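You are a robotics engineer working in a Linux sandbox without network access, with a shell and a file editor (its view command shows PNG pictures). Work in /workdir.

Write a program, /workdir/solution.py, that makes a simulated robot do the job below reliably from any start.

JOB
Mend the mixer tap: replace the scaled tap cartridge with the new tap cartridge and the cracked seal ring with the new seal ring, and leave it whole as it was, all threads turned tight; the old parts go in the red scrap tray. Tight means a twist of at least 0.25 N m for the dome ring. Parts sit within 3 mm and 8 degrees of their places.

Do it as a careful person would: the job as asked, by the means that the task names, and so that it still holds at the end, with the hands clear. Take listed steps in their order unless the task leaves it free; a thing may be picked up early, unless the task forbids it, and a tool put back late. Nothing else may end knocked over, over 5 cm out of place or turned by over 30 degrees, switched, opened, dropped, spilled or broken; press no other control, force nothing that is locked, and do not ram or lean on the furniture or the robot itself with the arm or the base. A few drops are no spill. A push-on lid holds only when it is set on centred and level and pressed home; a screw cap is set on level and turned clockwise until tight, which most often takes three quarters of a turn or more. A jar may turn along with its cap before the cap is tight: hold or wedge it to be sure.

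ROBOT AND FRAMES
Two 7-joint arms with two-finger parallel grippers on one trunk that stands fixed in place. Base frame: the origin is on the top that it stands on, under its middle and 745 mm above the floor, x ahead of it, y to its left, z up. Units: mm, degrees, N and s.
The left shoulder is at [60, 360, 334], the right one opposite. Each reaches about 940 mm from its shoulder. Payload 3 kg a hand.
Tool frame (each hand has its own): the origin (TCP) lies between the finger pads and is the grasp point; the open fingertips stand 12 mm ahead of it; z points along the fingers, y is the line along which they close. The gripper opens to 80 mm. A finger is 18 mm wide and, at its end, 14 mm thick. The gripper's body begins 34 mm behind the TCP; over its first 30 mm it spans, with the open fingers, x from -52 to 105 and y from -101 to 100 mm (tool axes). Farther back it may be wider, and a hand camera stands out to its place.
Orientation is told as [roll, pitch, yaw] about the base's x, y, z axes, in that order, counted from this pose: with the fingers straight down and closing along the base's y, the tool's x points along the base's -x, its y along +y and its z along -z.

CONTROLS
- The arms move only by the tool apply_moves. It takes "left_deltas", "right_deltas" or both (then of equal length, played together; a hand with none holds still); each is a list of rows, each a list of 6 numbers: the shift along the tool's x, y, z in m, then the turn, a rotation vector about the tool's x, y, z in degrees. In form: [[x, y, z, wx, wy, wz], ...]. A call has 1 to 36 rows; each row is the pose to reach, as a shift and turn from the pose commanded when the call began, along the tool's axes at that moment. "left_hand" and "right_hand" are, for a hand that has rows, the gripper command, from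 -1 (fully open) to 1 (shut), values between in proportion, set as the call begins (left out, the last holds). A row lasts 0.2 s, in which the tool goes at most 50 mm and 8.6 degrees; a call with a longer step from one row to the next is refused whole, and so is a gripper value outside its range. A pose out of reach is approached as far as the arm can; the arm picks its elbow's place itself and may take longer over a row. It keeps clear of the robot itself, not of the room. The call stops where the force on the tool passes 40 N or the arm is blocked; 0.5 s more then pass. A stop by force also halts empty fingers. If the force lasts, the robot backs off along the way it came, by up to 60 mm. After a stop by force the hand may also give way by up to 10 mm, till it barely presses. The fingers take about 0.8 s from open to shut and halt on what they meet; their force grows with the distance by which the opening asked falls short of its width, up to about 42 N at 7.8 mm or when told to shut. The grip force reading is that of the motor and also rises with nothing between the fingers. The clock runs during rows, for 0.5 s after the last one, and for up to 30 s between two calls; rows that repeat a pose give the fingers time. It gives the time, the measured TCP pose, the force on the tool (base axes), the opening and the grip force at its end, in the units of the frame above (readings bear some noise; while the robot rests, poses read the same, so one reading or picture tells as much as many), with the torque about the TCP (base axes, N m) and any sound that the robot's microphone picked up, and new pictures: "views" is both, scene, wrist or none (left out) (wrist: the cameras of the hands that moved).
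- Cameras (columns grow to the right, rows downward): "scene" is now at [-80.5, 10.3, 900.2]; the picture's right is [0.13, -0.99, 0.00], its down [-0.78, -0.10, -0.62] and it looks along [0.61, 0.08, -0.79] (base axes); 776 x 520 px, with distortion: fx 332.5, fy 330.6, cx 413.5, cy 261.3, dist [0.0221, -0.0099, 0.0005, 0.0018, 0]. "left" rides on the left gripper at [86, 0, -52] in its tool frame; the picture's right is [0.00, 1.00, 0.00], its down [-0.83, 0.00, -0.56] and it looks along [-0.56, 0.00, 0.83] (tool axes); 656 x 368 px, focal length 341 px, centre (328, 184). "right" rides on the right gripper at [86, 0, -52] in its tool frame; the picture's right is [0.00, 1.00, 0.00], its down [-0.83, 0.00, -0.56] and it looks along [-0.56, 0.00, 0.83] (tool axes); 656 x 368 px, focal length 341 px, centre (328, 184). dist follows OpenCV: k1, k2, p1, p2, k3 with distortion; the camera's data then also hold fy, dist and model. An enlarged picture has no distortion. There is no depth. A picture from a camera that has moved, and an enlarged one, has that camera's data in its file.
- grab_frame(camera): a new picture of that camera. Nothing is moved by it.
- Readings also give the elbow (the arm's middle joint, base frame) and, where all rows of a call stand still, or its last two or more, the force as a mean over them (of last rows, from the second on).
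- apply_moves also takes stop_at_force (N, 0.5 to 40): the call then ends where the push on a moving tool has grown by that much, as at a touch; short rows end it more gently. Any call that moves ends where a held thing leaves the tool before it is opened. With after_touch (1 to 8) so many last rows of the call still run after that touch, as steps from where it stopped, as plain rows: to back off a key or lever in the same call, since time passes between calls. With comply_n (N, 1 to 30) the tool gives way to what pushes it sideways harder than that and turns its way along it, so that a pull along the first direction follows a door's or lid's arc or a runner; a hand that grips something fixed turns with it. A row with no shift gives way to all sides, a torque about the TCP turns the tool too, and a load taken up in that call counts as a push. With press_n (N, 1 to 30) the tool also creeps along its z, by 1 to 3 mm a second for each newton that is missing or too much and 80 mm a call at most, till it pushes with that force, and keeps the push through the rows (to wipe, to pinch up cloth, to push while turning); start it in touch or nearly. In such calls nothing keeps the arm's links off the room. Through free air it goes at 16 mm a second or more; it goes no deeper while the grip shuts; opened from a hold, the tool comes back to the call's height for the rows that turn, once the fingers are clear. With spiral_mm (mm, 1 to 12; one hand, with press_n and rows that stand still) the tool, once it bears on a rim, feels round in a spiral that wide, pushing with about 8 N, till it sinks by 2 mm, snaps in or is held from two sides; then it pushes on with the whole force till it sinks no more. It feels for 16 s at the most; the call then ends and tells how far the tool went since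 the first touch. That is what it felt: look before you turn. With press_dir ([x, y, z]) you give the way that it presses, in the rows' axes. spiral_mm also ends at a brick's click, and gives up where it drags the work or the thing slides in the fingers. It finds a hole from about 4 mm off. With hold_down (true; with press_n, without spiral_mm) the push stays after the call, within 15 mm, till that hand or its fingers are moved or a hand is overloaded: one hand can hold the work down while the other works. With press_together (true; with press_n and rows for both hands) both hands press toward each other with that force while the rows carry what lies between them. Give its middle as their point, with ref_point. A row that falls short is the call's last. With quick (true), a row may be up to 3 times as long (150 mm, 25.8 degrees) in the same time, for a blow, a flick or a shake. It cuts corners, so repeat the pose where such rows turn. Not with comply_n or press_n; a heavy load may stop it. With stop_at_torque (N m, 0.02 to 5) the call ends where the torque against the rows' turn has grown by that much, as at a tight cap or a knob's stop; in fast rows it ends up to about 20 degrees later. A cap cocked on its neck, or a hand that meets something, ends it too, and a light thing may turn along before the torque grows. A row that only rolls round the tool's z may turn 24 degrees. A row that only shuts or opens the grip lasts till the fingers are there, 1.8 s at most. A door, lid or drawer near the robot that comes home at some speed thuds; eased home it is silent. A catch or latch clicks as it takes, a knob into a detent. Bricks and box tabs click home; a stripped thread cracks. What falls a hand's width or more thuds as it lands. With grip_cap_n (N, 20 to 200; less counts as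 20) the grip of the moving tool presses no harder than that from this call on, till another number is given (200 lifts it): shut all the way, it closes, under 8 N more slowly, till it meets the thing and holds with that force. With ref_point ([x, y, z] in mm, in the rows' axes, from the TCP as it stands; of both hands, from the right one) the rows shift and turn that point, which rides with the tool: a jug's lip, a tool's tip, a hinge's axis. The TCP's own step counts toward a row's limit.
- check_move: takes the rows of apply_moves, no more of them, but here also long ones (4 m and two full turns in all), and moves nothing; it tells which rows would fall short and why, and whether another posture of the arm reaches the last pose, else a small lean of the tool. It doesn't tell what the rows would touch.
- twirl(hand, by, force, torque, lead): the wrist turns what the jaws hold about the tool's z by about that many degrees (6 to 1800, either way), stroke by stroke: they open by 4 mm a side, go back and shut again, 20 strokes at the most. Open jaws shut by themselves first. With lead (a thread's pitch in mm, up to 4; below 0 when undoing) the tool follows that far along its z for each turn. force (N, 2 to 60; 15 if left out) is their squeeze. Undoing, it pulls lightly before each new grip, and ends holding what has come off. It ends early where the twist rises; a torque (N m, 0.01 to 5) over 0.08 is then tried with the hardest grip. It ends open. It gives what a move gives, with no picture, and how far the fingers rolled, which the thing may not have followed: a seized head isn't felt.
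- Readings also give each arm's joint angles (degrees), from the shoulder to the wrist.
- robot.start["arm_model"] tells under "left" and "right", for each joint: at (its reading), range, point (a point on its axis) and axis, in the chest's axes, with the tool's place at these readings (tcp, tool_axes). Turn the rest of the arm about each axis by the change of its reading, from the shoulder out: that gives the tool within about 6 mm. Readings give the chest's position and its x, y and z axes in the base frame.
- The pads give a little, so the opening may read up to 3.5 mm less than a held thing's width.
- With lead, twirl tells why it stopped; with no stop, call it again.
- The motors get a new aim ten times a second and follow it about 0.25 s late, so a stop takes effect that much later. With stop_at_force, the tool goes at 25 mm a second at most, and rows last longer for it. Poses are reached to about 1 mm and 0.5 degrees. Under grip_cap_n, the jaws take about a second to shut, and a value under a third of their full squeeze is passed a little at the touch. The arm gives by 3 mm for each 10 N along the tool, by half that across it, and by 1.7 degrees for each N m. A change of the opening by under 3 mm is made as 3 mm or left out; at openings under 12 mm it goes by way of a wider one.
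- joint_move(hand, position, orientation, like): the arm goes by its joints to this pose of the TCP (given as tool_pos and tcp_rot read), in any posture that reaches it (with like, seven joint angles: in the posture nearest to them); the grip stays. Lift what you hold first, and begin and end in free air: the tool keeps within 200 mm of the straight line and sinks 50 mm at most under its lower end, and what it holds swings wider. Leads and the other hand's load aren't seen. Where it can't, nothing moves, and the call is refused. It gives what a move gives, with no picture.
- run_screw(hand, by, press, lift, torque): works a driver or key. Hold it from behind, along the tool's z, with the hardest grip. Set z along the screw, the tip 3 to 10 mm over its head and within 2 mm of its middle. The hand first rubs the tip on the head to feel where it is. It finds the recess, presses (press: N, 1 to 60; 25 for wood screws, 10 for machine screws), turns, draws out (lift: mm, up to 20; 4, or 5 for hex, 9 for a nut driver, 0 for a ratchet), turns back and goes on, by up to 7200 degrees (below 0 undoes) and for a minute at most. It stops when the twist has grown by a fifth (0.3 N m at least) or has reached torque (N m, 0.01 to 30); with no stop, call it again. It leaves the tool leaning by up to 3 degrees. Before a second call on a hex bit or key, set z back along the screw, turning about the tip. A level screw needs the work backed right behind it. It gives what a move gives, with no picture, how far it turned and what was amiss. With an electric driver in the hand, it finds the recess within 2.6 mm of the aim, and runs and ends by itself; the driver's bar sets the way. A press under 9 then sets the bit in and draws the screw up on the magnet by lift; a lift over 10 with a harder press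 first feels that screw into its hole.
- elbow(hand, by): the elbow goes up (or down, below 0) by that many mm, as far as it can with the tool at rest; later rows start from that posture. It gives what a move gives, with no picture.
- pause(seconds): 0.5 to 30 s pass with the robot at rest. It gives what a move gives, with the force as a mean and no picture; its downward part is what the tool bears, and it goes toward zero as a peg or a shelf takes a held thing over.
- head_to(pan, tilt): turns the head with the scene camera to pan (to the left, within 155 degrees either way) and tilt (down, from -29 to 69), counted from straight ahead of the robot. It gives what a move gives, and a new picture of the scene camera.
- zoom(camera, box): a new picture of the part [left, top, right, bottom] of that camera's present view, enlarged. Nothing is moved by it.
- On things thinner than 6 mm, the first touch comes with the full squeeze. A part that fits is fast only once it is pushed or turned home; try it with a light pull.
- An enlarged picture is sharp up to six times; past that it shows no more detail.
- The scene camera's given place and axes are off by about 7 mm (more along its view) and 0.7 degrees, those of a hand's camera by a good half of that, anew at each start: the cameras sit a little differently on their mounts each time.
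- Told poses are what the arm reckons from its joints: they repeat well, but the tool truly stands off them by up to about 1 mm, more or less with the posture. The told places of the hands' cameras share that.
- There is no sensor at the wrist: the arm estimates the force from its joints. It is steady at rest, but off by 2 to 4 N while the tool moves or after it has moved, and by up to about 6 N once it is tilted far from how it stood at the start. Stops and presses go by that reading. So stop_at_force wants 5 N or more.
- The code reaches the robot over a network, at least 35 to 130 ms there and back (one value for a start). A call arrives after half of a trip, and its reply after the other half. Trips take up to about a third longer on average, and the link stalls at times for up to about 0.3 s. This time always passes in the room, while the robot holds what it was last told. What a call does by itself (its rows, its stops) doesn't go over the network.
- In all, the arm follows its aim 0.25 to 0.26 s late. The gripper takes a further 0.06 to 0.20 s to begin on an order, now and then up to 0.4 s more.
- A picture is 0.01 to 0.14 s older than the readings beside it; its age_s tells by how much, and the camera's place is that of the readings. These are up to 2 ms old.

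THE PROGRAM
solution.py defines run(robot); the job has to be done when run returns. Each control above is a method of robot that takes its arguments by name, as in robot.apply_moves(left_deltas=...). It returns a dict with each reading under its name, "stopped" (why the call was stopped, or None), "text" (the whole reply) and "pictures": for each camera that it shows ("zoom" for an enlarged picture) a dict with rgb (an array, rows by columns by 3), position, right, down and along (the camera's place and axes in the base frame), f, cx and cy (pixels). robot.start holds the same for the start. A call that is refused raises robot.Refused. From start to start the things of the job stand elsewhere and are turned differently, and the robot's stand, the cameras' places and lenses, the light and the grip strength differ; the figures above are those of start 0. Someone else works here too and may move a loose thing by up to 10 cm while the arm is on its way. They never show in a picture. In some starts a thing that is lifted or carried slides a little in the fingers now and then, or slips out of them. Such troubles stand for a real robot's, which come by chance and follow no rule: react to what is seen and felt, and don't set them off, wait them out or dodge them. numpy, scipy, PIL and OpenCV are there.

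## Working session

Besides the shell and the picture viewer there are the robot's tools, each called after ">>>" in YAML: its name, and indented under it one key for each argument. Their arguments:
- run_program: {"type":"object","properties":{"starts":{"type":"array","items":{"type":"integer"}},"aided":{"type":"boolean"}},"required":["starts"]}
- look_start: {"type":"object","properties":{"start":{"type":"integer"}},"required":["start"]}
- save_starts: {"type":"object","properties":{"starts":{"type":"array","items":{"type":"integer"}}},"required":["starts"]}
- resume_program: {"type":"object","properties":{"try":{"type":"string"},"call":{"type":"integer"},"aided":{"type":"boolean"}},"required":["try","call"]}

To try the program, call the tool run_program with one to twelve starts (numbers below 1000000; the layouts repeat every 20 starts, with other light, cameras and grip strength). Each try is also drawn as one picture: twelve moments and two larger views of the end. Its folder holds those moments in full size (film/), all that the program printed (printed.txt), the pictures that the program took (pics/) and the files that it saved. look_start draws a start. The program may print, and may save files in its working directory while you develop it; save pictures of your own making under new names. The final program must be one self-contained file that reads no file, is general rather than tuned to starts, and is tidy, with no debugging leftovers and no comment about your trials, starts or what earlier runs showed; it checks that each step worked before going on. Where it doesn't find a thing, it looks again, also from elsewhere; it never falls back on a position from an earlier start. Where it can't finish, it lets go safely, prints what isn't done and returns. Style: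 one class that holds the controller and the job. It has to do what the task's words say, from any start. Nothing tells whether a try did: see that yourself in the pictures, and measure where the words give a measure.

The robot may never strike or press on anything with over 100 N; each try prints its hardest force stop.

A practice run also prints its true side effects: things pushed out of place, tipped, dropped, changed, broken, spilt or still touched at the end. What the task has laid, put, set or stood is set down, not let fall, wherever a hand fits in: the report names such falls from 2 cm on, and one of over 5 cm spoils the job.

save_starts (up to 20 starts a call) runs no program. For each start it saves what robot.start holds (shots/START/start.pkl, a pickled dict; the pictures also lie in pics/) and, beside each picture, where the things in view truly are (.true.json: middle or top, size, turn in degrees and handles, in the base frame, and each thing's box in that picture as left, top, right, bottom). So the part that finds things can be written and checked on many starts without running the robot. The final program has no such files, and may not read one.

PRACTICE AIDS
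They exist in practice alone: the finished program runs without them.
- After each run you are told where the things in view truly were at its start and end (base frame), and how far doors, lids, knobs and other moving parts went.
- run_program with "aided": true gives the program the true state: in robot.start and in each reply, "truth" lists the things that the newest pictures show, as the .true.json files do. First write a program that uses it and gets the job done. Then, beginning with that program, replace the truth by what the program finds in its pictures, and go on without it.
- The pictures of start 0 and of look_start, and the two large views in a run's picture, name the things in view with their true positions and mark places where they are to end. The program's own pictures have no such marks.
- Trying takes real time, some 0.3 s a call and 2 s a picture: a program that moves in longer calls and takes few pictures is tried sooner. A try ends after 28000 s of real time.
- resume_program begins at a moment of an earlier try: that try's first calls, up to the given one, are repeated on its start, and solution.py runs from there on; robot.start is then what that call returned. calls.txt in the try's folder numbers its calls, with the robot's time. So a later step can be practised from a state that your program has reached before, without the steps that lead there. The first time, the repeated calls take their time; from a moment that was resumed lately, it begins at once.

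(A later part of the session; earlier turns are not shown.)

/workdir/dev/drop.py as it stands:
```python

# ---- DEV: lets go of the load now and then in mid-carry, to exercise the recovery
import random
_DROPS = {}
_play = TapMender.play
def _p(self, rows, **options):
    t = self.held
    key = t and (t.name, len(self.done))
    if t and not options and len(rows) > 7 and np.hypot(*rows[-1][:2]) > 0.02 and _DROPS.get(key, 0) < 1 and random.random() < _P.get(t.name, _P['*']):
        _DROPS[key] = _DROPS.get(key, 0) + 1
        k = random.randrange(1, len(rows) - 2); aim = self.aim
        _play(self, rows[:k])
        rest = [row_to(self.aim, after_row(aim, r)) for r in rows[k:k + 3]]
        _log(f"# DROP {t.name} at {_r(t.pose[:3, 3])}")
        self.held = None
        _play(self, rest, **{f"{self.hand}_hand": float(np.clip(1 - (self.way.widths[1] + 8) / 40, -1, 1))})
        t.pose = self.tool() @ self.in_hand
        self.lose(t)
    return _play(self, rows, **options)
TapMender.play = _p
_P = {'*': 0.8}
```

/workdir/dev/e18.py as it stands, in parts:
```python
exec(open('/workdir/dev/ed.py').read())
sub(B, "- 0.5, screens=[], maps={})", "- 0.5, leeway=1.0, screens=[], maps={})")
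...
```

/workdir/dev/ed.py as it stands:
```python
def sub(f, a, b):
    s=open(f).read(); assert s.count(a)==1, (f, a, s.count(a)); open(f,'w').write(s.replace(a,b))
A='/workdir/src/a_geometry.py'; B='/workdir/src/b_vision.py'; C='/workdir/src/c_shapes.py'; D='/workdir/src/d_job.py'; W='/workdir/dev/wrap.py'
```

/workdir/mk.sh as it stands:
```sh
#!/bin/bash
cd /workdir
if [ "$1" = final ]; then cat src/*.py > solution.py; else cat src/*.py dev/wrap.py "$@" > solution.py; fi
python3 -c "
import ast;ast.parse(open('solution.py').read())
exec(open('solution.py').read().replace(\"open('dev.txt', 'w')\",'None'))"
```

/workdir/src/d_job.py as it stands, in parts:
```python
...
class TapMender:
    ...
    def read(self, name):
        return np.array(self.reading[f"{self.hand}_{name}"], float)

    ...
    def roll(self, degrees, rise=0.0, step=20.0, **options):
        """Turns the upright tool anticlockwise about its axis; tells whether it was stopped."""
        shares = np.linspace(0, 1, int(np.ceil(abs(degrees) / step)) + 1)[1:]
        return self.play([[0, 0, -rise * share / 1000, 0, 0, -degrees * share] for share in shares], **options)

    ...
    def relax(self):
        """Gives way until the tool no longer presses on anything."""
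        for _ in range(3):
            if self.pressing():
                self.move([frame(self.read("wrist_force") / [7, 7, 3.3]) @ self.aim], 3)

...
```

```bash
cd /workdir; for s in 33 39 46; do echo == $s; sed -n '/# tighten/,/refit lever/p' runs/056_start$s/dev.txt | grep '^    [0-9]* t' | grep -v 'n1 d.0.0, 0.0, 0.0, 0.0, 0.0, 0.0' | sed -E "s/ +([0-9]+) t[0-9.]+ r (n[0-9]+) d\[[^]]*, ([-0-9.]+)\].*-> \[[^]]*, ([-0-9.]+)\] \[[^]]*, ([-0-9.]+)\] F (\[[^]]*\]) (T [-0-9.]+) (w [0-9.]+).* E [0-9]+/\1 \2 rot \3 z \4 yaw \5 \6 \7 \8/" | cut -c1-170 | tail -16; done
```

```text
== 33
261 n1 rot 0.1 z 102.4 yaw -149.2 [-1.2, -1.0, -0.2] T 0.06 w 62.4   
263 n16 rot 240.0 z 102.5 yaw -29.7 [-5.5, -4.1, 2.0] T 0.12 w 49.5   
264 n1 rot -0.0 z 102.5 yaw -29.6 [-2.1, 0.8, -1.6] T 0.06 w 49.5   
266 n13 rot -240.0 z 102.3 yaw -148.9 [-0.9, -1.8, 0.3] T 0.11 w 62.4   
267 n1 rot 0.1 z 102.4 yaw -149.3 [-0.3, -2.2, 1.3] T 0.2 w 62.4   
269 n16 rot 240.0 z 101.5 yaw -29.7 [-4.1, -3.3, 2.1] T 0.15 w 49.0   
270 n1 rot -0.0 z 101.5 yaw -29.7 [-1.6, 0.2, 1.4] T 0.13 w 49.0   
272 n13 rot -240.1 z 102.0 yaw -149.1 [-1.6, -1.4, -1.3] T 0.17 w 61.9   
273 n1 rot 0.0 z 102.0 yaw -149.3 [-2.1, -1.9, -1.1] T -0.06 w 61.9   
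275 n16 rot 240.0 z 101.0 yaw 108.6 [-0.8, -0.4, 0.1] T 0.0 w 49.1  STOP stopped in row 9 (right hand): the torque grew by the amount asked; the commanded pose is now the
276 n3 rot 3.0 z 101.0 yaw 106.1 [-1.1, -0.6, -0.3] T 0.21 w 48.8   
277 n3 rot 3.0 z 101.0 yaw 103.3 [-0.1, -0.7, -0.4] T 0.43 w 48.8   
278 n3 rot 3.0 z 101.0 yaw 100.7 [-0.9, -1.7, 0.6] T 0.51 w 48.8   
279 n1 rot -1.0 z 101.0 yaw 100.6 [-0.6, -0.7, 0.0] T 0.13 w 48.6   
281 n8 rot 40.1 z 165.4 yaw 60.5 [0.7, -0.5, -2.0] T -0.02 w 61.7   
284 n13 rot -90.1 z 165.8 yaw 150.8 [-2.1, -1.8, -1.3] T 0.0 w 79.7   
== 39
261 n16 rot 240.0 z 100.8 yaw -29.3 [0.1, 0.1, -1.3] T -0.1 w 48.9   
263 n13 rot -240.1 z 100.9 yaw -149.0 [0.8, 2.4, -3.4] T -0.09 w 61.8   
264 n1 rot 0.1 z 100.9 yaw -149.5 [0.6, 2.5, -3.6] T -0.06 w 61.8   
266 n16 rot 240.0 z 99.9 yaw 78.2 [1.7, 1.7, -1.5] T -0.25 w 49.1  STOP stopped in row 11 (right hand): the torque grew by the amount asked; the commanded pose is now the
267 n3 rot 3.0 z 99.9 yaw 76.1 [1.9, 1.1, -1.2] T 0.04 w 48.9   
268 n3 rot 3.0 z 99.9 yaw 73.4 [1.4, 0.6, -0.6] T 0.16 w 48.6   
269 n3 rot 3.0 z 99.9 yaw 70.6 [0.8, 0.0, -1.5] T 0.24 w 48.6   
271 n8 rot -140.8 z 100.7 yaw -149.4 [1.9, 0.4, -0.6] T 0.04 w 61.8   
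272 n1 rot -0.1 z 100.3 yaw -149.3 [1.7, 0.1, -0.9] T 0.08 w 61.8   
274 n16 rot 240.0 z 100.4 yaw 171.6 [1.6, 3.4, -0.2] T -0.14 w 48.9  STOP stopped in row 4 (right hand): the torque grew by the amount asked; the commanded pose is now th
275 n3 rot 3.0 z 100.3 yaw 170.6 [1.6, 1.0, -0.1] T 0.91 w 48.9   
276 n3 rot 3.0 z 100.3 yaw 167.3 [2.1, 0.3, -0.7] T 0.86 w 49.4   
277 n3 rot 3.0 z 100.3 yaw 164.3 [1.5, 1.1, -1.4] T 0.73 w 49.4   
278 n1 rot -1.0 z 100.3 yaw 164.3 [1.0, 1.1, -1.2] T 0.3 w 49.4   
280 n4 rot 13.8 z 165.0 yaw 150.2 [0.7, 0.0, -2.2] T -0.38 w 62.4   
283 n12 rot 89.8 z 165.5 yaw 60.6 [2.5, 1.5, -1.4] T -0.19 w 79.9   
== 46
260 n13 rot -240.1 z 103.2 yaw -148.7 [1.1, 0.5, 2.0] T 0.04 w 62.4   
261 n1 rot 0.2 z 103.1 yaw -149.1 [1.0, 0.0, 2.3] T 0.0 w 62.4   
263 n16 rot 240.0 z 102.4 yaw -29.4 [-1.6, -0.5, 1.6] T -0.09 w 49.3   
265 n13 rot -240.1 z 102.0 yaw -149.0 [-0.8, 0.8, 1.4] T 0.0 w 62.4   
266 n1 rot 0.1 z 101.8 yaw -149.2 [0.1, 0.8, 0.6] T -0.02 w 62.4   
268 n16 rot 240.0 z 102.1 yaw -29.6 [0.2, 0.3, 5.9] T -0.17 w 49.0   
269 n1 rot -0.0 z 102.1 yaw -29.3 [1.4, 1.3, 2.9] T -0.17 w 49.0   
271 n13 rot -240.1 z 102.9 yaw -148.8 [-0.1, -0.9, 3.0] T -0.14 w 61.8   
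272 n1 rot 0.1 z 101.7 yaw -149.3 [-0.1, -0.6, 2.0] T 0.04 w 61.8   
274 n16 rot 240.0 z 101.3 yaw 103.1 [-0.5, -1.4, 1.8] T -0.31 w 49.0  STOP stopped in row 9 (right hand): the torque grew by the amount asked; the commanded pose is now t
275 n3 rot 3.0 z 101.3 yaw 101.2 [0.2, -0.4, 2.0] T 0.18 w 49.0   
276 n3 rot 3.0 z 101.3 yaw 98.7 [0.6, -1.7, 3.5] T 0.42 w 48.6   
277 n3 rot 3.0 z 101.3 yaw 95.9 [-0.1, -0.6, 2.4] T 0.54 w 48.6   
278 n1 rot -1.0 z 101.3 yaw 95.8 [-0.5, 0.1, 1.8] T 0.09 w 48.6   
280 n7 rot 35.2 z 165.0 yaw 60.4 [-0.6, -0.9, 1.8] T -0.21 w 61.8   
283 n13 rot -90.2 z 165.5 yaw 150.9 [0.4, 0.2, 2.4] T -0.04 w 79.7   
```

```bash
cd /workdir; sed -n '192,262p' runs/056_start46/dev.txt | grep -v 'picture\|refit_tap' | sed -E "s/ +([0-9]+) t[0-9.]+ r (n[0-9]+) d\[[^]]*\].*-> (\[[^]]*\]) \[[^]]*, ([-0-9.]+)\] F (\[[^]]*\]) (T [-0-9.]+) (w [0-9.]+).* E [0-9]+/\1 \2 \3 yaw \4 \5 \7/" | cut -c1-130 | head -50
```

```text
143 n14 [629.8, 118.5, 99.1] yaw 144.8 [-0.7, -0.7, 1.1] w 50.6   
144 n1 [629.9, 118.4, 99.1] yaw 144.9 [-0.8, -0.9, 1.2] w 80.0   
146 n14 [629.7, 117.8, 99.2] yaw 54.7 [0.7, -1.1, 1.9] w 80.0   
  spot [0.9s] old seal ring: p [635.5, 120.0, 16.9] yaw 0.0 tilt 0.0 like [0.65, 0.75] tint -0.09
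# refit new cartridge (call 147 t241.1)
# fit_cartridge (call 147 t241.1)
148 n8 [431.9, 21.3, 151.6] yaw 60.8 [0.3, -0.5, 1.6] w 80.0   
150 n12 [431.8, 21.7, 151.4] yaw 151.1 [0.5, -0.6, 1.8] w 80.0   
152 n7 [382.6, 111.0, 135.3] yaw -159.1 [1.3, 0.1, 2.0] w 80.0   
154 n14 [382.0, 112.2, 135.4] yaw 100.3 [0.7, 0.0, 1.7] w 80.0   
156 n14 [382.0, 111.9, 135.6] yaw 0.4 [-0.3, 0.2, 2.9] w 80.0   
  spot [1.2s] new cartridge: p [382.5, 111.7, 12.3] yaw -174.2 tilt 0.0 like [0.71, 0.76, 0.8] tint 0.07
# pick_up new cartridge (call 157 t256.3)
  choose [0.0s] [382.5, 111.7, 75.8, 185.8, 0.0, 0.0]
158 n1 [382.2, 111.8, 135.5] yaw 0.6 [0.0, 0.1, 2.9] w 21.8   
159 n22 [382.4, 111.7, 112.2] yaw 163.8 [0.1, -1.1, 2.3] w 21.8   
160 n3 [382.8, 111.3, 109.9] yaw -174.2 [0.3, -0.5, 3.1] w 21.8   
  confirm [0.0s] new cartridge p [382.6, 111.1, 12.3] yaw -174.2 tilt 0.0 like 0.63
162 n7 [382.3, 111.8, 75.5] yaw -174.4 [-0.1, -0.2, 1.5] w 21.8   
163 n1 [382.6, 111.0, 75.5] yaw -174.4 [0.5, -0.5, 2.6] w 8.3   
164 n8 [382.8, 110.9, 90.0] yaw -174.4 [1.4, 0.7, 0.1] w 8.3   
165 n1 [382.8, 110.8, 91.8] yaw -174.4 [0.1, -1.2, 0.5] w 8.3   
166 n24 [431.4, 22.0, 175.7] yaw 45.7 [2.0, -0.3, 1.7] w 8.3   
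# insert (call 166 t277.0)
167 n3 [431.2, 21.6, 168.6] yaw 45.2 [0.1, -0.5, 1.5] w 8.3   
  check_grip [0.3s] new cartridge: True diff [-0.1, -0.0, -0.0] rot [-0.1, 0.0, -0.1] like 0.76 p [431.1, 21.8, 105.4] yaw 45.3 ti
169 n1 [431.5, 21.7, 168.6] yaw 45.2 [0.1, 0.4, 0.0] w 8.3   
170 n20 [431.3, 22.1, 127.4] yaw 45.2 [0.0, -0.6, 5.4] w 8.3   
171 n1 [431.2, 22.3, 127.3] yaw 45.2 [1.1, 0.6, 1.0] w 21.4   
172 n5 [431.8, 21.4, 185.7] yaw 60.9 [-0.4, 0.9, 1.5] w 21.4   
173 n1 [431.7, 21.5, 185.5] yaw 60.8 [-0.6, 0.8, 1.7] w 80.0   
175 n12 [431.3, 21.7, 185.9] yaw 150.8 [0.5, -0.7, 3.1] w 80.0   
  spot [0.1s] new cartridge: p [431.0, 21.9, 64.0] yaw 45.3 tilt 0.0 like [0.7, 0.65] tint -0.03
# refit new seal ring (call 176 t291.1)
# fit_seal (call 176 t291.1)
177 n1 [431.3, 21.7, 186.0] yaw 150.6 [0.5, -0.5, 2.8] w 80.0   
179 n12 [430.9, 21.0, 186.8] yaw 60.8 [0.5, -0.4, 1.0] w 80.0   
  spot [0.1s] new cartridge: p [430.9, 22.0, 64.0] yaw 45.5 tilt 0.0 like [0.65, 0.69] tint -0.03
181 n6 [540.6, 202.2, 99.7] yaw 64.6 [0.5, -0.1, 2.1] w 80.0   
183 n14 [540.1, 202.7, 100.1] yaw 154.5 [-0.2, -0.5, 3.0] w 80.0   
  spot [0.1s] new seal ring: p [540.9, 202.0, 20.9] yaw 0.2 tilt 0.0 like [0.49, 0.71] tint 0.13
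# pick_up new seal ring (call 184 t300.6)
  choose [0.0s] [530.9, 192.0, 35.4, 135.2, 0.0, 0.0]
185 n1 [540.3, 202.6, 100.4] yaw 154.3 [0.0, -0.7, 3.1] w 14.7   
186 n6 [530.9, 192.4, 56.7] yaw 135.1 [1.2, 0.1, 3.0] w 14.7   
  confirm [0.0s] new seal ring p [540.6, 202.4, 20.9] yaw 0.2 tilt 0.0 like 0.69
188 n5 [530.7, 192.7, 35.5] yaw 135.1 [-0.8, -0.2, 3.0] w 14.7   
189 n1 [530.7, 192.7, 35.5] yaw 135.1 [-0.7, -0.2, 3.5] w 7.7   
190 n8 [530.8, 192.4, 49.6] yaw 135.1 [1.0, -0.4, 0.7] w 7.7   
191 n1 [531.0, 192.3, 51.8] yaw 135.1 [0.3, -0.1, 0.3] w 7.7   
```

```bash
cd /workdir; python3 - <<'E'
exec(open('/workdir/dev/ed.py').read())
sub(D,"""                for _ in range(3):
                    self.roll(-3, step=1)
""","""                while len(twists) < 3 or len(twists) < 9 and twists[-2] < twists[-1] < 0.7:
                    self.roll(-3, step=1)
""")
E
sed -i "s/_P = {'\*': 0.8}/_P = {'*': 0.35}/" dev/drop.py; ./mk.sh dev/drop.py
```

```text
(no output)
```

>>> run_program:
  starts: [0,1,2,3,4,5,6,7]
  aided: true

```text
start 0: the program ran to its end; ended at 900 s after 502 calls; force stops 0; side effects: none; picture: runs/057_start0/film.png
truly, at the start (base frame, mm): tap cartridge middle [479.0, 140.0, 46.0], turned -72.0 degrees; seal ring middle [612.0, 202.0, 23.0], turned 45.0 degrees; dome ring middle [502.0, 21.0, 98.0], turned 45.0 degrees; tap lever middle [525.0, -2.0, 131.0], turned 45.0 degrees; red scrap tray top [674.0, 90.0, 16.0], turned 45.0 degrees; tap body middle [521.0, 2.0, 54.0], turned 45.0 degrees; mixer tap board middle [513.0, 11.0, 11.0], turned 45.0 degrees; scrap tray middle [674.0, 90.0, 25.0], turned 45.0 degrees; mixer tap leaflet middle [270.0, 176.0, 133.0], turned 44.0 degrees; blue pyjama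 top middle [421.0, 582.0, 39.0], its own corners (two of the hem, then the upper outer ends) [[609.0, 566.0, 2.0], [404.0, 769.0, 2.0], [387.0, 647.0, 47.0], [481.0, 546.0, 47.0]], the middle of its top edge [491.0, 654.0, 47.0], 43% lying open
truly, at the end (base frame, mm): tap cartridge middle [502.0, 19.0, 98.0], turned 45.0 degrees; seal ring middle [502.0, 20.0, 99.0], turned 36.0 degrees; dome ring middle [501.0, 21.0, 98.0], turned -139.0 degrees; tap lever middle [524.0, -2.0, 131.0], turned 45.0 degrees; scaled tap cartridge middle [702.0, 116.0, 50.0], turned 80.0 degrees; cracked seal ring middle [645.0, 60.0, 19.0], turned 165.0 degrees; red scrap tray top [674.0, 89.0, 16.0], turned 45.0 degrees; blue pyjama top middle [421.0, 582.0, 39.0], its own corners (two of the hem, then the upper outer ends) [[609.0, 566.0, 2.0], [404.0, 769.0, 2.0], [387.0, 647.0, 47.0], [481.0, 546.0, 47.0]], the middle of its top edge [491.0, 654.0, 47.0], 43% lying open
Trouble in taking the lever off: the lever slipped out of the fingers
Trouble in scrapping the old cartridge: the old cartridge slipped out of the fingers
Trouble in scrapping the old seal ring: the old seal ring met something on its way down
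Trouble in scrapping the old seal ring: the old seal ring met something on its way down
Trouble in freeing the hand: the old seal ring slipped out of the fingers
Trouble in fitting the new seal ring: the new seal ring slipped out of the fingers
The tap is mended.

start 1: the program ran to its end; ended at 946 s after 623 calls; force stops 0; side effects: none; picture: runs/057_start1/film.png
truly, at the start (base frame, mm): tap cartridge middle [568.0, 112.0, 46.0], turned -11.0 degrees; seal ring middle [612.0, 202.0, 23.0], turned 45.0 degrees; dome ring middle [502.0, 21.0, 98.0], turned 45.0 degrees; tap lever middle [525.0, -2.0, 131.0], turned 45.0 degrees; red scrap tray top [674.0, 90.0, 16.0], turned 45.0 degrees; tap body middle [521.0, 2.0, 54.0], turned 45.0 degrees; mixer tap board middle [513.0, 11.0, 11.0], turned 45.0 degrees; scrap tray middle [674.0, 90.0, 25.0], turned 45.0 degrees; mixer tap leaflet middle [263.0, 151.0, 133.0], turned 54.0 degrees
truly, at the end (base frame, mm): tap cartridge middle [338.0, -46.0, 29.0], turned -37.0 degrees; seal ring middle [612.0, 202.0, 23.0], turned 45.0 degrees; dome ring middle [531.0, 163.0, 24.0], turned 123.0 degrees; tap lever middle [411.0, -126.0, 28.0], turned 15.0 degrees; scaled tap cartridge middle [649.0, 64.0, 50.0], turned 30.0 degrees; cracked seal ring middle [700.0, 119.0, 19.0], turned -165.0 degrees; red scrap tray top [675.0, 94.0, 16.0], turned 45.0 degrees; blue pyjama top middle [421.0, 582.0, 39.0], its own corners (two of the hem, then the upper outer ends) [[609.0, 566.0, 2.0], [404.0, 769.0, 2.0], [387.0, 647.0, 47.0], [481.0, 546.0, 47.0]], the middle of its top edge [491.0, 654.0, 47.0], 43% lying open
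Trouble in taking the lever off: the lever slipped out of the fingers
Trouble in taking the dome ring off: the dome ring slipped out of the fingers
Trouble in scrapping the old cartridge: the old cartridge slipped out of the fingers
Trouble in scrapping the old seal ring: the old seal ring slipped out of the fingers
Trouble in scrapping the old seal ring: there is no room for the hand at the old seal ring
Trouble in scrapping the old seal ring: there is no room for the hand at the old seal ring
Trouble in scrapping the old seal ring: the old seal ring slipped out of the fingers
Trouble in scrapping the old cartridge: the old cartridge slipped out of the fingers
Trouble in fitting the new cartridge: the new cartridge slipped out of the fingers
Trouble in fitting the new cartridge: the arm fell short
Trouble in freeing the hand: row 1 steps farther than a row can; nothing moved
Trouble in fitting the new cartridge: there is no room for the hand at the new cartridge
Trouble in fitting the new cartridge: there is no room for the hand at the new cartridge
Trouble in fitting the new cartridge: the fingers met something at the new cartridge
Trouble in fitting the new cartridge: the arm fell short
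Trouble in freeing the hand: the arm fell short
Not done: fitting the new cartridge, fitting the new seal ring, fitting the dome ring, fitting the lever, checking the scrap tray

start 2: the program ran to its end; ended at 591 s after 357 calls; force stops 0; side effects: none; picture: runs/057_start2/film.png
truly, at the start (base frame, mm): tap cartridge middle [508.0, 147.0, 46.0], turned 19.0 degrees; seal ring middle [541.0, 202.0, 23.0], turned 45.0 degrees; dome ring middle [431.0, 21.0, 98.0], turned 45.0 degrees; tap lever middle [454.0, -2.0, 131.0], turned 45.0 degrees; red scrap tray top [603.0, 90.0, 16.0], turned 45.0 degrees; tap body middle [450.0, 2.0, 54.0], turned 45.0 degrees; mixer tap board middle [442.0, 11.0, 11.0], turned 45.0 degrees; scrap tray middle [603.0, 90.0, 25.0], turned 45.0 degrees; blue pyjama top middle [350.0, 582.0, 39.0], its own corners (two of the hem, then the upper outer ends) [[538.0, 566.0, 2.0], [334.0, 769.0, 2.0], [316.0, 647.0, 47.0], [410.0, 546.0, 47.0]], the middle of its top edge [420.0, 654.0, 47.0], 43% lying open
truly, at the end (base frame, mm): tap cartridge middle [433.0, 21.0, 98.0], turned 46.0 degrees; seal ring middle [432.0, 23.0, 99.0], turned 42.0 degrees; dome ring middle [431.0, 22.0, 98.0], turned 174.0 degrees; tap lever middle [454.0, -1.0, 131.0], turned 44.0 degrees; scaled tap cartridge middle [578.0, 61.0, 50.0], turned 45.0 degrees; cracked seal ring middle [631.0, 118.0, 19.0], turned 150.0 degrees; red scrap tray top [603.0, 90.0, 16.0], turned 45.0 degrees; blue pyjama top middle [350.0, 582.0, 39.0], its own corners (two of the hem, then the upper outer ends) [[538.0, 566.0, 2.0], [334.0, 769.0, 2.0], [316.0, 647.0, 47.0], [410.0, 546.0, 47.0]], the middle of its top edge [420.0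, 654.0, 47.0], 43% lying open
Trouble in fitting the new cartridge: the new cartridge slipped out of the fingers
The tap is mended.

start 3: the program ran to its end; ended at 628 s after 369 calls; force stops 1, the hardest at 40 N; side effects: none; picture: runs/057_start3/film.png
truly, at the start (base frame, mm): tap cartridge middle [547.0, 214.0, 46.0], turned -131.0 degrees; seal ring middle [612.0, 202.0, 23.0], turned 45.0 degrees; dome ring middle [502.0, 21.0, 98.0], turned 45.0 degrees; tap lever middle [525.0, -2.0, 131.0], turned 45.0 degrees; red scrap tray top [672.0, 130.0, 16.0], turned -129.0 degrees; tap body middle [521.0, 2.0, 54.0], turned 45.0 degrees; mixer tap board middle [513.0, 11.0, 11.0], turned 45.0 degrees; scrap tray middle [672.0, 130.0, 25.0], turned -129.0 degrees; mixer tap leaflet middle [260.0, 151.0, 133.0], turned 49.0 degrees; blue pyjama top middle [421.0, 582.0, 39.0], its own corners (two of the hem, then the upper outer ends) [[609.0, 566.0, 2.0], [404.0, 769.0, 2.0], [387.0, 647.0, 47.0], [481.0, 546.0, 47.0]], the middle of its top edge [491.0, 654.0, 47.0], 43% lying open
truly, at the end (base frame, mm): tap cartridge middle [504.0, 19.0, 98.0], turned 44.0 degrees; seal ring middle [503.0, 20.0, 99.0], turned 30.0 degrees; dome ring middle [502.0, 20.0, 98.0], turned -50.0 degrees; tap lever middle [525.0, -3.0, 131.0], turned 44.0 degrees; scaled tap cartridge middle [649.0, 98.0, 50.0], turned 51.0 degrees; cracked seal ring middle [696.0, 159.0, 19.0], turned -53.0 degrees; red scrap tray top [672.0, 130.0, 16.0], turned -129.0 degrees; blue pyjama top middle [421.0, 582.0, 39.0], its own corners (two of the hem, then the upper outer ends) [[609.0, 566.0, 2.0], [404.0, 769.0, 2.0], [387.0, 647.0, 47.0],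 [481.0, 546.0, 47.0]], the middle of its top edge [491.0, 654.0, 47.0], 43% lying open
Trouble in taking the lever off: the lever slipped out of the fingers
Trouble in fitting the dome ring: the dome ring slipped out of the fingers
The tap is mended.

start 4: the program ran to its end; ended at 694 s after 423 calls; force stops 0; side effects: none; picture: runs/057_start4/film.png
truly, at the start (base frame, mm): tap cartridge middle [484.0, 123.0, 46.0], turned 74.0 degrees; seal ring middle [541.0, 202.0, 23.0], turned 45.0 degrees; dome ring middle [431.0, 21.0, 98.0], turned 45.0 degrees; tap lever middle [454.0, -2.0, 131.0], turned 45.0 degrees; red scrap tray top [603.0, 90.0, 16.0], turned 45.0 degrees; tap body middle [450.0, 2.0, 54.0], turned 45.0 degrees; mixer tap leaflet middle [237.0, 170.0, 133.0], turned 42.0 degrees; scrap tray middle [603.0, 90.0, 25.0], turned 45.0 degrees; mixer tap board middle [442.0, 11.0, 11.0], turned 45.0 degrees; blue pyjama top middle [350.0, 582.0, 39.0], its own corners (two of the hem, then the upper outer ends) [[538.0, 566.0, 2.0], [334.0, 769.0, 2.0], [316.0, 647.0, 47.0], [410.0, 546.0, 47.0]], the middle of its top edge [420.0, 654.0, 47.0], 43% lying open
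truly, at the end (base frame, mm): tap cartridge middle [431.0, 21.0, 98.0], turned 45.0 degrees; seal ring middle [429.0, 21.0, 99.0], turned 43.0 degrees; dome ring middle [430.0, 22.0, 98.0], turned 156.0 degrees; tap lever middle [453.0, -1.0, 131.0], turned 45.0 degrees; scaled tap cartridge middle [576.0, 62.0, 50.0], turned 46.0 degrees; cracked seal ring middle [630.0, 119.0, 19.0], turned 152.0 degrees; red scrap tray top [603.0, 90.0, 16.0], turned 45.0 degrees; blue pyjama top middle [350.0, 582.0, 39.0], its own corners (two of the hem, then the upper outer ends) [[538.0, 566.0, 2.0], [334.0, 769.0, 2.0], [316.0, 647.0, 47.0], [410.0, 546.0, 47.0]], the middle of its top edge [420.0, 654.0, 47.0], 43% lying open
Trouble in fitting the new cartridge: the new cartridge slipped out of the fingers
Trouble in fitting the dome ring: the dome ring slipped out of the fingers
The tap is mended.

start 5: the program ran to its end; ended at 792 s after 441 calls; force stops 0; side effects: mixer old cartridge was dropped, not set down; picture: runs/057_start5/film.png
truly, at the start (base frame, mm): tap cartridge middle [454.0, 109.0, 46.0], turned 180.0 degrees; seal ring middle [612.0, 202.0, 23.0], turned 45.0 degrees; dome ring middle [502.0, 21.0, 98.0], turned 45.0 degrees; tap lever middle [525.0, -2.0, 131.0], turned 45.0 degrees; red scrap tray top [674.0, 90.0, 16.0], turned 45.0 degrees; tap body middle [521.0, 2.0, 54.0], turned 45.0 degrees; scrap tray middle [674.0, 90.0, 25.0], turned 45.0 degrees; mixer tap board middle [513.0, 11.0, 11.0], turned 45.0 degrees
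truly, at the end (base frame, mm): tap cartridge middle [503.0, 21.0, 98.0], turned 45.0 degrees; seal ring middle [502.0, 21.0, 99.0], turned 32.0 degrees; dome ring middle [501.0, 22.0, 98.0], turned 164.0 degrees; tap lever middle [525.0, -100.0, 23.0], turned -121.0 degrees; scaled tap cartridge middle [669.0, 73.0, 33.0], turned 140.0 degrees; cracked seal ring middle [671.0, 76.0, 35.0], turned 142.0 degrees; red scrap tray top [674.0, 90.0, 16.0], turned 45.0 degrees; blue pyjama top middle [421.0, 582.0, 39.0], its own corners (two of the hem, then the upper outer ends) [[609.0, 566.0, 2.0], [404.0, 769.0, 2.0], [387.0, 647.0, 47.0], [481.0, 546.0, 47.0]], the middle of its top edge [491.0, 654.0, 47.0], 43% lying open
Trouble in taking the lever off: the lever slipped out of the fingers
Trouble in taking the dome ring off: the dome ring slipped out of the fingers
Trouble in scrapping the old cartridge: the old cartridge slipped out of the fingers
Trouble in scrapping the old cartridge: there is no room for the hand at the old cartridge
Trouble in scrapping the old cartridge: there is no room for the hand at the old cartridge
Trouble in making room at the old cartridge: there is no room for the hand at the old seal ring
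Trouble in scrapping the old cartridge: there is no room for the hand at the old cartridge
Trouble in scrapping the old cartridge: there is no room for the hand at the old cartridge
Trouble in making room at the old cartridge: there is no room for the hand at the old seal ring
Trouble in making room at the old seal ring: there is no room for the hand at the old cartridge
Trouble in fitting the new cartridge: the new cartridge has moved
Trouble in fitting the dome ring: the dome ring slipped out of the fingers
Trouble in fitting the lever: there is no room for the hand at the lever
Trouble in fitting the lever: there is no room for the hand at the lever
Trouble in fitting the lever: there is no room for the hand at the lever
Trouble in fitting the lever: there is no room for the hand at the lever
Not done: fitting the lever, checking the scrap tray

start 6: the program ran to its end; ended at 882 s after 558 calls; force stops 0; side effects: none; picture: runs/057_start6/film.png
truly, at the start (base frame, mm): tap cartridge middle [382.0, 113.0, 46.0], turned -174.0 degrees; seal ring middle [541.0, 202.0, 23.0], turned 45.0 degrees; dome ring middle [431.0, 21.0, 98.0], turned 45.0 degrees; tap lever middle [454.0, -2.0, 131.0], turned 45.0 degrees; red scrap tray top [603.0, 90.0, 16.0], turned 45.0 degrees; mixer tap leaflet middle [232.0, 204.0, 133.0], turned 39.0 degrees; blue pyjama top middle [350.0, 582.0, 39.0], its own corners (two of the hem, then the upper outer ends) [[538.0, 566.0, 2.0], [334.0, 769.0, 2.0], [316.0, 647.0, 47.0], [410.0, 546.0, 47.0]], the middle of its top edge [420.0, 654.0, 47.0], 43% lying open; tap body middle [450.0, 2.0, 54.0], turned 45.0 degrees; scrap tray middle [603.0, 90.0, 25.0], turned 45.0 degrees; mixer tap board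 middle [442.0, 11.0, 11.0], turned 45.0 degrees
truly, at the end (base frame, mm): tap cartridge middle [433.0, 21.0, 98.0], turned 45.0 degrees; seal ring middle [432.0, 21.0, 99.0], turned 29.0 degrees; dome ring middle [432.0, 22.0, 98.0], turned 153.0 degrees; tap lever middle [454.0, -1.0, 131.0], turned 45.0 degrees; scaled tap cartridge middle [589.0, 77.0, 35.0], turned -45.0 degrees; cracked seal ring middle [632.0, 119.0, 19.0], turned 15.0 degrees; red scrap tray top [605.0, 91.0, 16.0], turned 45.0 degrees; blue pyjama top middle [350.0, 582.0, 39.0], its own corners (two of the hem, then the upper outer ends) [[538.0, 566.0, 2.0], [334.0, 769.0, 2.0], [316.0, 647.0, 47.0], [410.0, 546.0, 47.0]], the middle of its top edge [420.0, 654.0, 47.0], 43% lying open
Trouble in taking the dome ring off: the dome ring slipped out of the fingers
Trouble in scrapping the old seal ring: the old seal ring slipped out of the fingers
Trouble in scrapping the old seal ring: there is no room for the hand at the old seal ring
Trouble in scrapping the old seal ring: there is no room for the hand at the old seal ring
Trouble in making room at the old seal ring: the old cartridge slipped out of the fingers
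Trouble in scrapping the old cartridge: the old cartridge slipped out of the fingers
Trouble in fitting the dome ring: the dome ring slipped out of the fingers
Trouble in fitting the lever: the lever slipped out of the fingers
The tap is mended.

start 7: the program ran to its end; ended at 852 s after 544 calls; force stops 0; side effects: none; picture: runs/057_start7/film.png
truly, at the start (base frame, mm): tap cartridge middle [590.0, 318.0, 18.0], turned -42.0 degrees; seal ring middle [541.0, 202.0, 23.0], turned 45.0 degrees; dome ring middle [431.0, 21.0, 98.0], turned 45.0 degrees; tap lever middle [454.0, -2.0, 131.0], turned 45.0 degrees; red scrap tray top [593.0, 69.0, 16.0], turned -134.0 degrees; mixer tap leaflet middle [240.0, 217.0, 133.0], turned 53.0 degrees; tap body middle [450.0, 2.0, 54.0], turned 45.0 degrees; scrap tray middle [593.0, 69.0, 25.0], turned -134.0 degrees; mixer tap board middle [442.0, 11.0, 11.0], turned 45.0 degrees; blue pyjama top middle [350.0, 582.0, 39.0], its own corners (two of the hem, then the upper outer ends) [[538.0, 566.0, 2.0], [334.0, 769.0, 2.0], [316.0, 647.0, 47.0], [410.0, 546.0, 47.0]], the middle of its top edge [420.0, 654.0, 47.0], 43% lying open
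truly, at the end (base frame, mm): tap cartridge middle [432.0, 20.0, 98.0], turned 45.0 degrees; seal ring middle [431.0, 21.0, 99.0], turned -45.0 degrees; dome ring middle [431.0, 21.0, 98.0], turned -163.0 degrees; tap lever middle [454.0, -3.0, 131.0], turned 43.0 degrees; scaled tap cartridge middle [567.0, 39.0, 50.0], turned 46.0 degrees; cracked seal ring middle [619.0, 97.0, 19.0], turned 136.0 degrees; red scrap tray top [593.0, 69.0, 16.0], turned -134.0 degrees; blue pyjama top middle [350.0, 582.0, 39.0], its own corners (two of the hem, then the upper outer ends) [[538.0, 566.0, 2.0], [334.0, 769.0, 2.0], [316.0, 647.0, 47.0], [410.0, 546.0, 47.0]], the middle of its top edge [420.0, 654.0, 47.0], 43% lying open
Trouble in fitting the new cartridge: the new cartridge slipped out of the fingers
Trouble in fitting the new seal ring: the new seal ring slipped out of the fingers
Trouble in fitting the new seal ring: there is no room for the hand at the new seal ring
Trouble in fitting the dome ring: the dome ring slipped out of the fingers
Trouble in fitting the dome ring: the dome ring slipped out of the fingers
The tap is mended.
```

```bash
cd /workdir; cat > dev/sh.sh <<'E'
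#!/bin/bash
# compact view of a dev log: sh.sh RUN FROMCALL TOCALL
awk -v a=$2 -v b=$3 '{ if ($1 ~ /^[0-9]+$/) n=$1+0; if (n>=a && n<=b) print }' /workdir/runs/$1/dev.txt | grep -v 'picture\|refit_tap' | sed -E "s/ +([0-9]+) t[0-9.]+ (. n[0-9]+) d\[[^]]*\].*-> (\[[^]]*\]) (\[[^]]*\]) F (\[[^]]*\]) (T [-0-9.]+) (w [0-9.]+) g [-0-9.]+ (J \[[^]]*\]) E [0-9]+/\1 \2 \3 \4 F\5 \7 \8/" | cut -c1-${4:-175}
E
chmod +x dev/sh.sh; grep -v '^    ' runs/057_start1/dev.txt | cut -c1-170 | sed -n '/refit new cart/,$p' | grep -v 'refit_tap\|!! fit_\|!! refit\|!! pick_up\|# refit\|# fit_'
```

```text
  spot [1.4s] new cartridge: p [567.3, 114.0, 11.9] yaw -10.8 tilt 0.0 | err [-0.0, 0.6, -0.1] true yaw -11.0 tilt 0 like [0.83, 0.85, 0.73] tint 0.08
# pick_up new cartridge (call 377 t590.5)
  choose [0.0s] [567.3, 114.0, 75.4, 79.2, 0.0, 0.0]
  confirm [0.1s] new cartridge p [567.4, 114.1, 11.9] yaw -10.9 tilt 0.0 | err [0.1, 0.6, -0.1] true yaw -11.0 tilt 0 like 0.73
# DROP new cartridge at [567.4, 113.1, 67.7]
# free_hand (call 386 t604.9)
# recover new cartridge (call 388 t606.5)
  spot [8.5s] new cartridge: p [482.4, 292.7, 16.2] yaw -27.2 tilt 85.3 | err [-0.1, -2.4, 2.0] true yaw -25.0 tilt 90 like [0.0, 0.79, 0.65] tint 0.09
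  spot [1.2s] new cartridge: p [483.7, 294.0, 15.9] yaw -28.9 tilt 88.1 | err [-0.8, -0.3, 0.4] true yaw -25.0 tilt 90 like [0.65, 0.78, 0.61] tint 0.07
  spot [1.3s] new cartridge: p [484.0, 294.1, 17.0] yaw -25.5 tilt 89.8 | err [-0.6, -0.1, 0.5] true yaw -25.0 tilt 90 like [0.73, 0.8, 0.75] tint 0.06
# pick_up new cartridge (call 411 t653.5)
  choose [0.1s] [469.6, 263.3, 17.2, 154.9, 0.2, -18.0]
  confirm [0.1s] new cartridge p [484.1, 294.1, 17.0] yaw -25.3 tilt 89.8 | err [-0.5, -0.1, 0.5] true yaw -25.0 tilt 90 like 0.55
# put_down (call 419 t669.3)
  choose [1.8s] [309.4, -107.8, 29.2, 150.0, 0.0, 0.0]
  check_grip [0.3s] new cartridge: True diff [-0.3, 0.0, 0.1] rot [-0.3, 12.8, -0.2] like 0.56 p [325.5, -78.0, 104.1] yaw -30.1 tilt 89.5 | err [-1.1, -0.1, -0.9] true y
  spot [1.3s] new cartridge: p [326.8, -78.4, 29.6] yaw -30.9 tilt 90.1 | err [-0.7, -0.0, -0.4] true yaw -31.0 tilt 90 like [0.69, 0.67, 0.69] tint 0.08
# pick_up new cartridge (call 433 t692.1)
  choose [0.0s] [303.1, -117.9, 29.5, 59.0, 0.0, -20.1]
  confirm [0.1s] new cartridge p [326.8, -78.5, 29.6] yaw -30.9 tilt 90.1 | err [-0.7, -0.1, -0.4] true yaw -31.0 tilt 90 like 0.73
# put_down (call 441 t704.2)
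  choose [0.5s] [292.4, -66.5, 60.1, -45.0, -0.0, 58.0]
  !! put_down: the arm fell short
# free_hand (call 446 t707.2)
# put_down (call 447 t708.4)
  choose [0.6s] [346.1, -113.4, 60.1, 180.0, -0.0, 58.0]
  spot [4.4s] new cartridge: p [345.0, -25.0, 29.6] yaw -41.5 tilt 90.3 | err [1.1, -1.0, -0.9] true yaw -41.0 tilt 90 like [0.77, 0.73, 0.71] tint 0.08
# pick_up new cartridge (call 474 t744.0)
  !! choose: there is no room for the hand at the new cartridge
# free_hand (call 474 t744.0)
  spot [1.3s] new cartridge: p [346.8, -25.2, 30.0] yaw -41.4 tilt 90.4 | err [1.0, 0.5, 0.0] true yaw -41.0 tilt 90 like [0.56, 0.61, 0.74] tint 0.08
# pick_up new cartridge (call 486 t773.2)
  !! choose: there is no room for the hand at the new cartridge
# free_hand (call 486 t773.2)
# make_room new cartridge (call 489 t782.9)
  spot [0.9s] dome ring: p [365.4, 1.2, 12.0] yaw 0.1 tilt 0.0 | err [-0.6, 0.2, -0.0] true yaw 108.0 tilt 0 like [0.71, 0.65]
# pick_up dome ring (call 494 t791.2)
  choose [0.1s] [365.4, 1.2, 26.5, 15.1, 0.0, 0.0]
  confirm [0.1s] dome ring p [365.3, 1.1, 12.0] yaw 0.1 tilt 0.0 | err [-0.7, 0.1, -0.0] true yaw 108.0 tilt 0 like 0.75
# put_down (call 501 t805.3)
  choose [0.3s] [529.3, 162.6, 25.7, 30.0, 0.0, 0.0]
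  check_grip [0.3s] dome ring: True diff [0.1, -0.0, 0.0] rot [-0.1, -0.2, 0.0] like 0.66 p [529.7, 162.6, 90.9] yaw 14.8 tilt 0.4 | err [-1.2, 0.5, -0.1] true yaw 123.0 
  spot [0.1s] dome ring: p [530.1, 163.5, 12.3] yaw 14.8 tilt 0.0 | err [-0.9, 0.5, 0.3] true yaw 123.0 tilt 0 like [0.69, 0.65]
  spot [1.3s] new cartridge: p [344.9, -25.2, 29.8] yaw -40.6 tilt 90.5 | err [-0.5, 0.2, -0.3] true yaw -41.0 tilt 90 like [0.67, 0.75, 0.76] tint 0.06
# pick_up new cartridge (call 521 t837.1)
  choose [0.0s] [322.5, -50.7, 29.5, 138.7, -0.5, -0.0]
  confirm [0.1s] new cartridge p [344.9, -25.0, 29.8] yaw -40.6 tilt 90.5 | err [-0.6, 0.4, -0.3] true yaw -41.0 tilt 90 like 0.71
# put_down (call 528 t849.1)
  choose [0.6s] [309.0, -107.6, 29.3, 150.0, 0.0, 0.0]
  check_grip [0.3s] new cartridge: True diff [0.7, -0.2, 0.1] rot [-0.1, 10.1, 0.0] like 0.52 p [326.4, -79.1, 105.0] yaw -29.6 tilt 90.4 | err [0.3, 0.1, -0.3] true yaw 
  spot [4.5s] new cartridge: p [320.0, -75.4, 29.5] yaw -30.0 tilt 89.8 | err [-0.8, -0.4, 0.6] true yaw -30.0 tilt 90 like [0.64, 0.74, 0.59] tint 0.08
# pick_up new cartridge (call 541 t868.3)
  choose [0.0s] [297.2, -115.3, 29.7, 60.3, -0.0, -19.8]
  confirm [0.1s] new cartridge p [319.9, -75.6, 29.5] yaw -29.9 tilt 89.8 | err [-0.8, -0.6, 0.6] true yaw -30.0 tilt 90 like 0.77
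# free_hand (call 546 t879.7)
  spot [1.3s] new cartridge: p [320.0, -75.2, 29.3] yaw -30.0 tilt 89.7 | err [-0.7, -0.2, 0.4] true yaw -30.0 tilt 90 like [0.65, 0.76, 0.65] tint 0.09
# pick_up new cartridge (call 560 t907.2)
  choose [0.0s] [297.3, -115.1, 29.5, 60.3, -0.0, -19.7]
  confirm [0.1s] new cartridge p [320.1, -75.2, 29.3] yaw -29.8 tilt 89.7 | err [-0.5, -0.3, 0.4] true yaw -30.0 tilt 90 like 0.75
# put_down (call 568 t919.7)
  choose [0.5s] [292.3, -66.3, 60.0, -45.0, 0.0, 58.0]
  !! put_down: the arm fell short
# free_hand (call 575 t922.8)
# put_down (call 576 t924.1)
  choose [1.7s] [339.5, -120.1, 60.0, 90.0, 0.0, 58.0]
  !! put_down: the arm fell short
```

```bash
cd /workdir; dev/sh.sh 057_start1 434 462 230
```

```text
    434 check every row is in reach
  choose [0.0s] [303.1, -117.9, 29.5, 59.0, 0.0, -20.1]
435 r n1 [317.9, -92.2, 101.4] [0.0, -0.1, -8.9] F[3.0, -0.5, 2.5] w 37.5 J [-10, 2, 55, 161, -4, 18, 58]   
436 r n12 [303.0, -117.9, 76.3] [0.0, -20.0, 59.2] F[2.2, -2.4, 1.2] w 37.5 J [-27, 20, 52, 154, -132, 4, 94]   
  confirm [0.1s] new cartridge p [326.8, -78.5, 29.6] yaw -30.9 tilt 90.1 | err [-0.7, -0.1, -0.4] true yaw -31.0 tilt 90 like 0.73
438 r n10 [303.6, -117.8, 29.1] [0.0, -20.0, 59.2] F[3.4, -2.2, 2.7] w 37.5 J [-28, 34, 49, 153, -136, 15, 89]   
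439 r n1 [303.6, -117.8, 29.2] [0.0, -20.0, 59.2] F[3.5, -2.4, 2.7] w 22.7 J [-28, 34, 49, 153, -136, 15, 89]   
440 r n8 [303.6, -117.4, 43.8] [0.1, -20.0, 59.2] F[2.0, -2.0, 0.3] w 22.7 J [-28, 30, 51, 154, -134, 13, 89]   
441 r n1 [303.6, -117.6, 45.0] [0.0, -20.0, 59.2] F[1.9, -4.5, -0.9] w 22.7 J [-29, 30, 51, 154, -133, 12, 89]   
# put_down (call 441 t704.2)
    442 check every row is in reach
    443 check every row is in reach
    444 check every row is in reach
    445 check every row is in reach
  choose [0.5s] [292.4, -66.5, 60.1, -45.0, -0.0, 58.0]
446 r n22 [302.5, -113.8, 101.0] [0.1, -13.9, 50.4] F[3.4, -2.1, -1.5] w 22.7 J [-15, 3, 44, 167, -65, -4, 44]   SHORT
  !! put_down: the arm fell short
  !! fit_cartridge: the arm fell short
  !! refit: the arm fell short
# free_hand (call 446 t707.2)
447 r n11 [302.5, -113.7, 100.8] [0.2, -13.9, 50.4] F[3.2, -1.7, -1.5] w 22.7 J [-15, 3, 44, 167, -65, -4, 44]   SHORT
# put_down (call 447 t708.4)
    448 check every row is in reach
    449 check right hand would fall short: row 1, 2 (row 1: the arm would meet the robot's body; short by 8.0 mm a
    450 check right hand would fall short: row 1, 2, 3 (row 1: the arm would meet the robot's body; short by 19.0 
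    451 check right hand would fall short: row 1, 2, 3, 4 (row 1: the arm would meet the robot's body; short by 6.
    452 check right hand would fall short: row 9, 10, 11 (row 9: joint 6 at its end (1 is at the shoulder); short 
    453 check right hand would fall short: row 9, 10 (row 9: joint 2, 6 at its end (1 is at the shoulder); short b
    454 check every row is in reach
    455 check every row is in reach
    456 check right hand would fall short: row 1, 2, 3, 4 (row 1: the arm would meet the robot's body; short by 6.
    457 check every row is in reach
  choose [0.6s] [346.1, -113.4, 60.1, 180.0, -0.0, 58.0]
458 r n25 [302.5, -113.7, 100.8] [0.2, -13.9, 50.4] F[3.4, -1.9, -1.5] w 22.7 J [-15, 3, 44, 167, -65, -4, 44]   SHORT
459 r n24 [320.3, -55.7, 47.6] [0.2, -13.8, 50.4] F[1.7, -0.3, -1.0] w 22.7 J [-2, 25, 36, 148, -100, 9, 78]  STOP stopped in row 18 (right hand): the force on the tool changed by as much as was asked; the commanded pose now  
460 r n1 [320.3, -55.7, 47.6] [0.2, -13.8, 50.4] F[1.8, -0.4, -0.4] w 36.7 J [-2, 25, 36, 148, -100, 9, 78]   
461 r n13 [321.2, -55.3, 170.3] [0.2, -13.9, 50.4] F[1.7, -1.0, 1.0] w 36.7 J [-74, 20, 113, 161, -50, 20, 34]   
462 r n6 [320.5, -55.3, 399.9] [0.2, -13.9, 50.4] F[0.0, -2.8, -0.1] w 36.7 J [-81, 49, 140, 145, -36, 66, 28]   
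```

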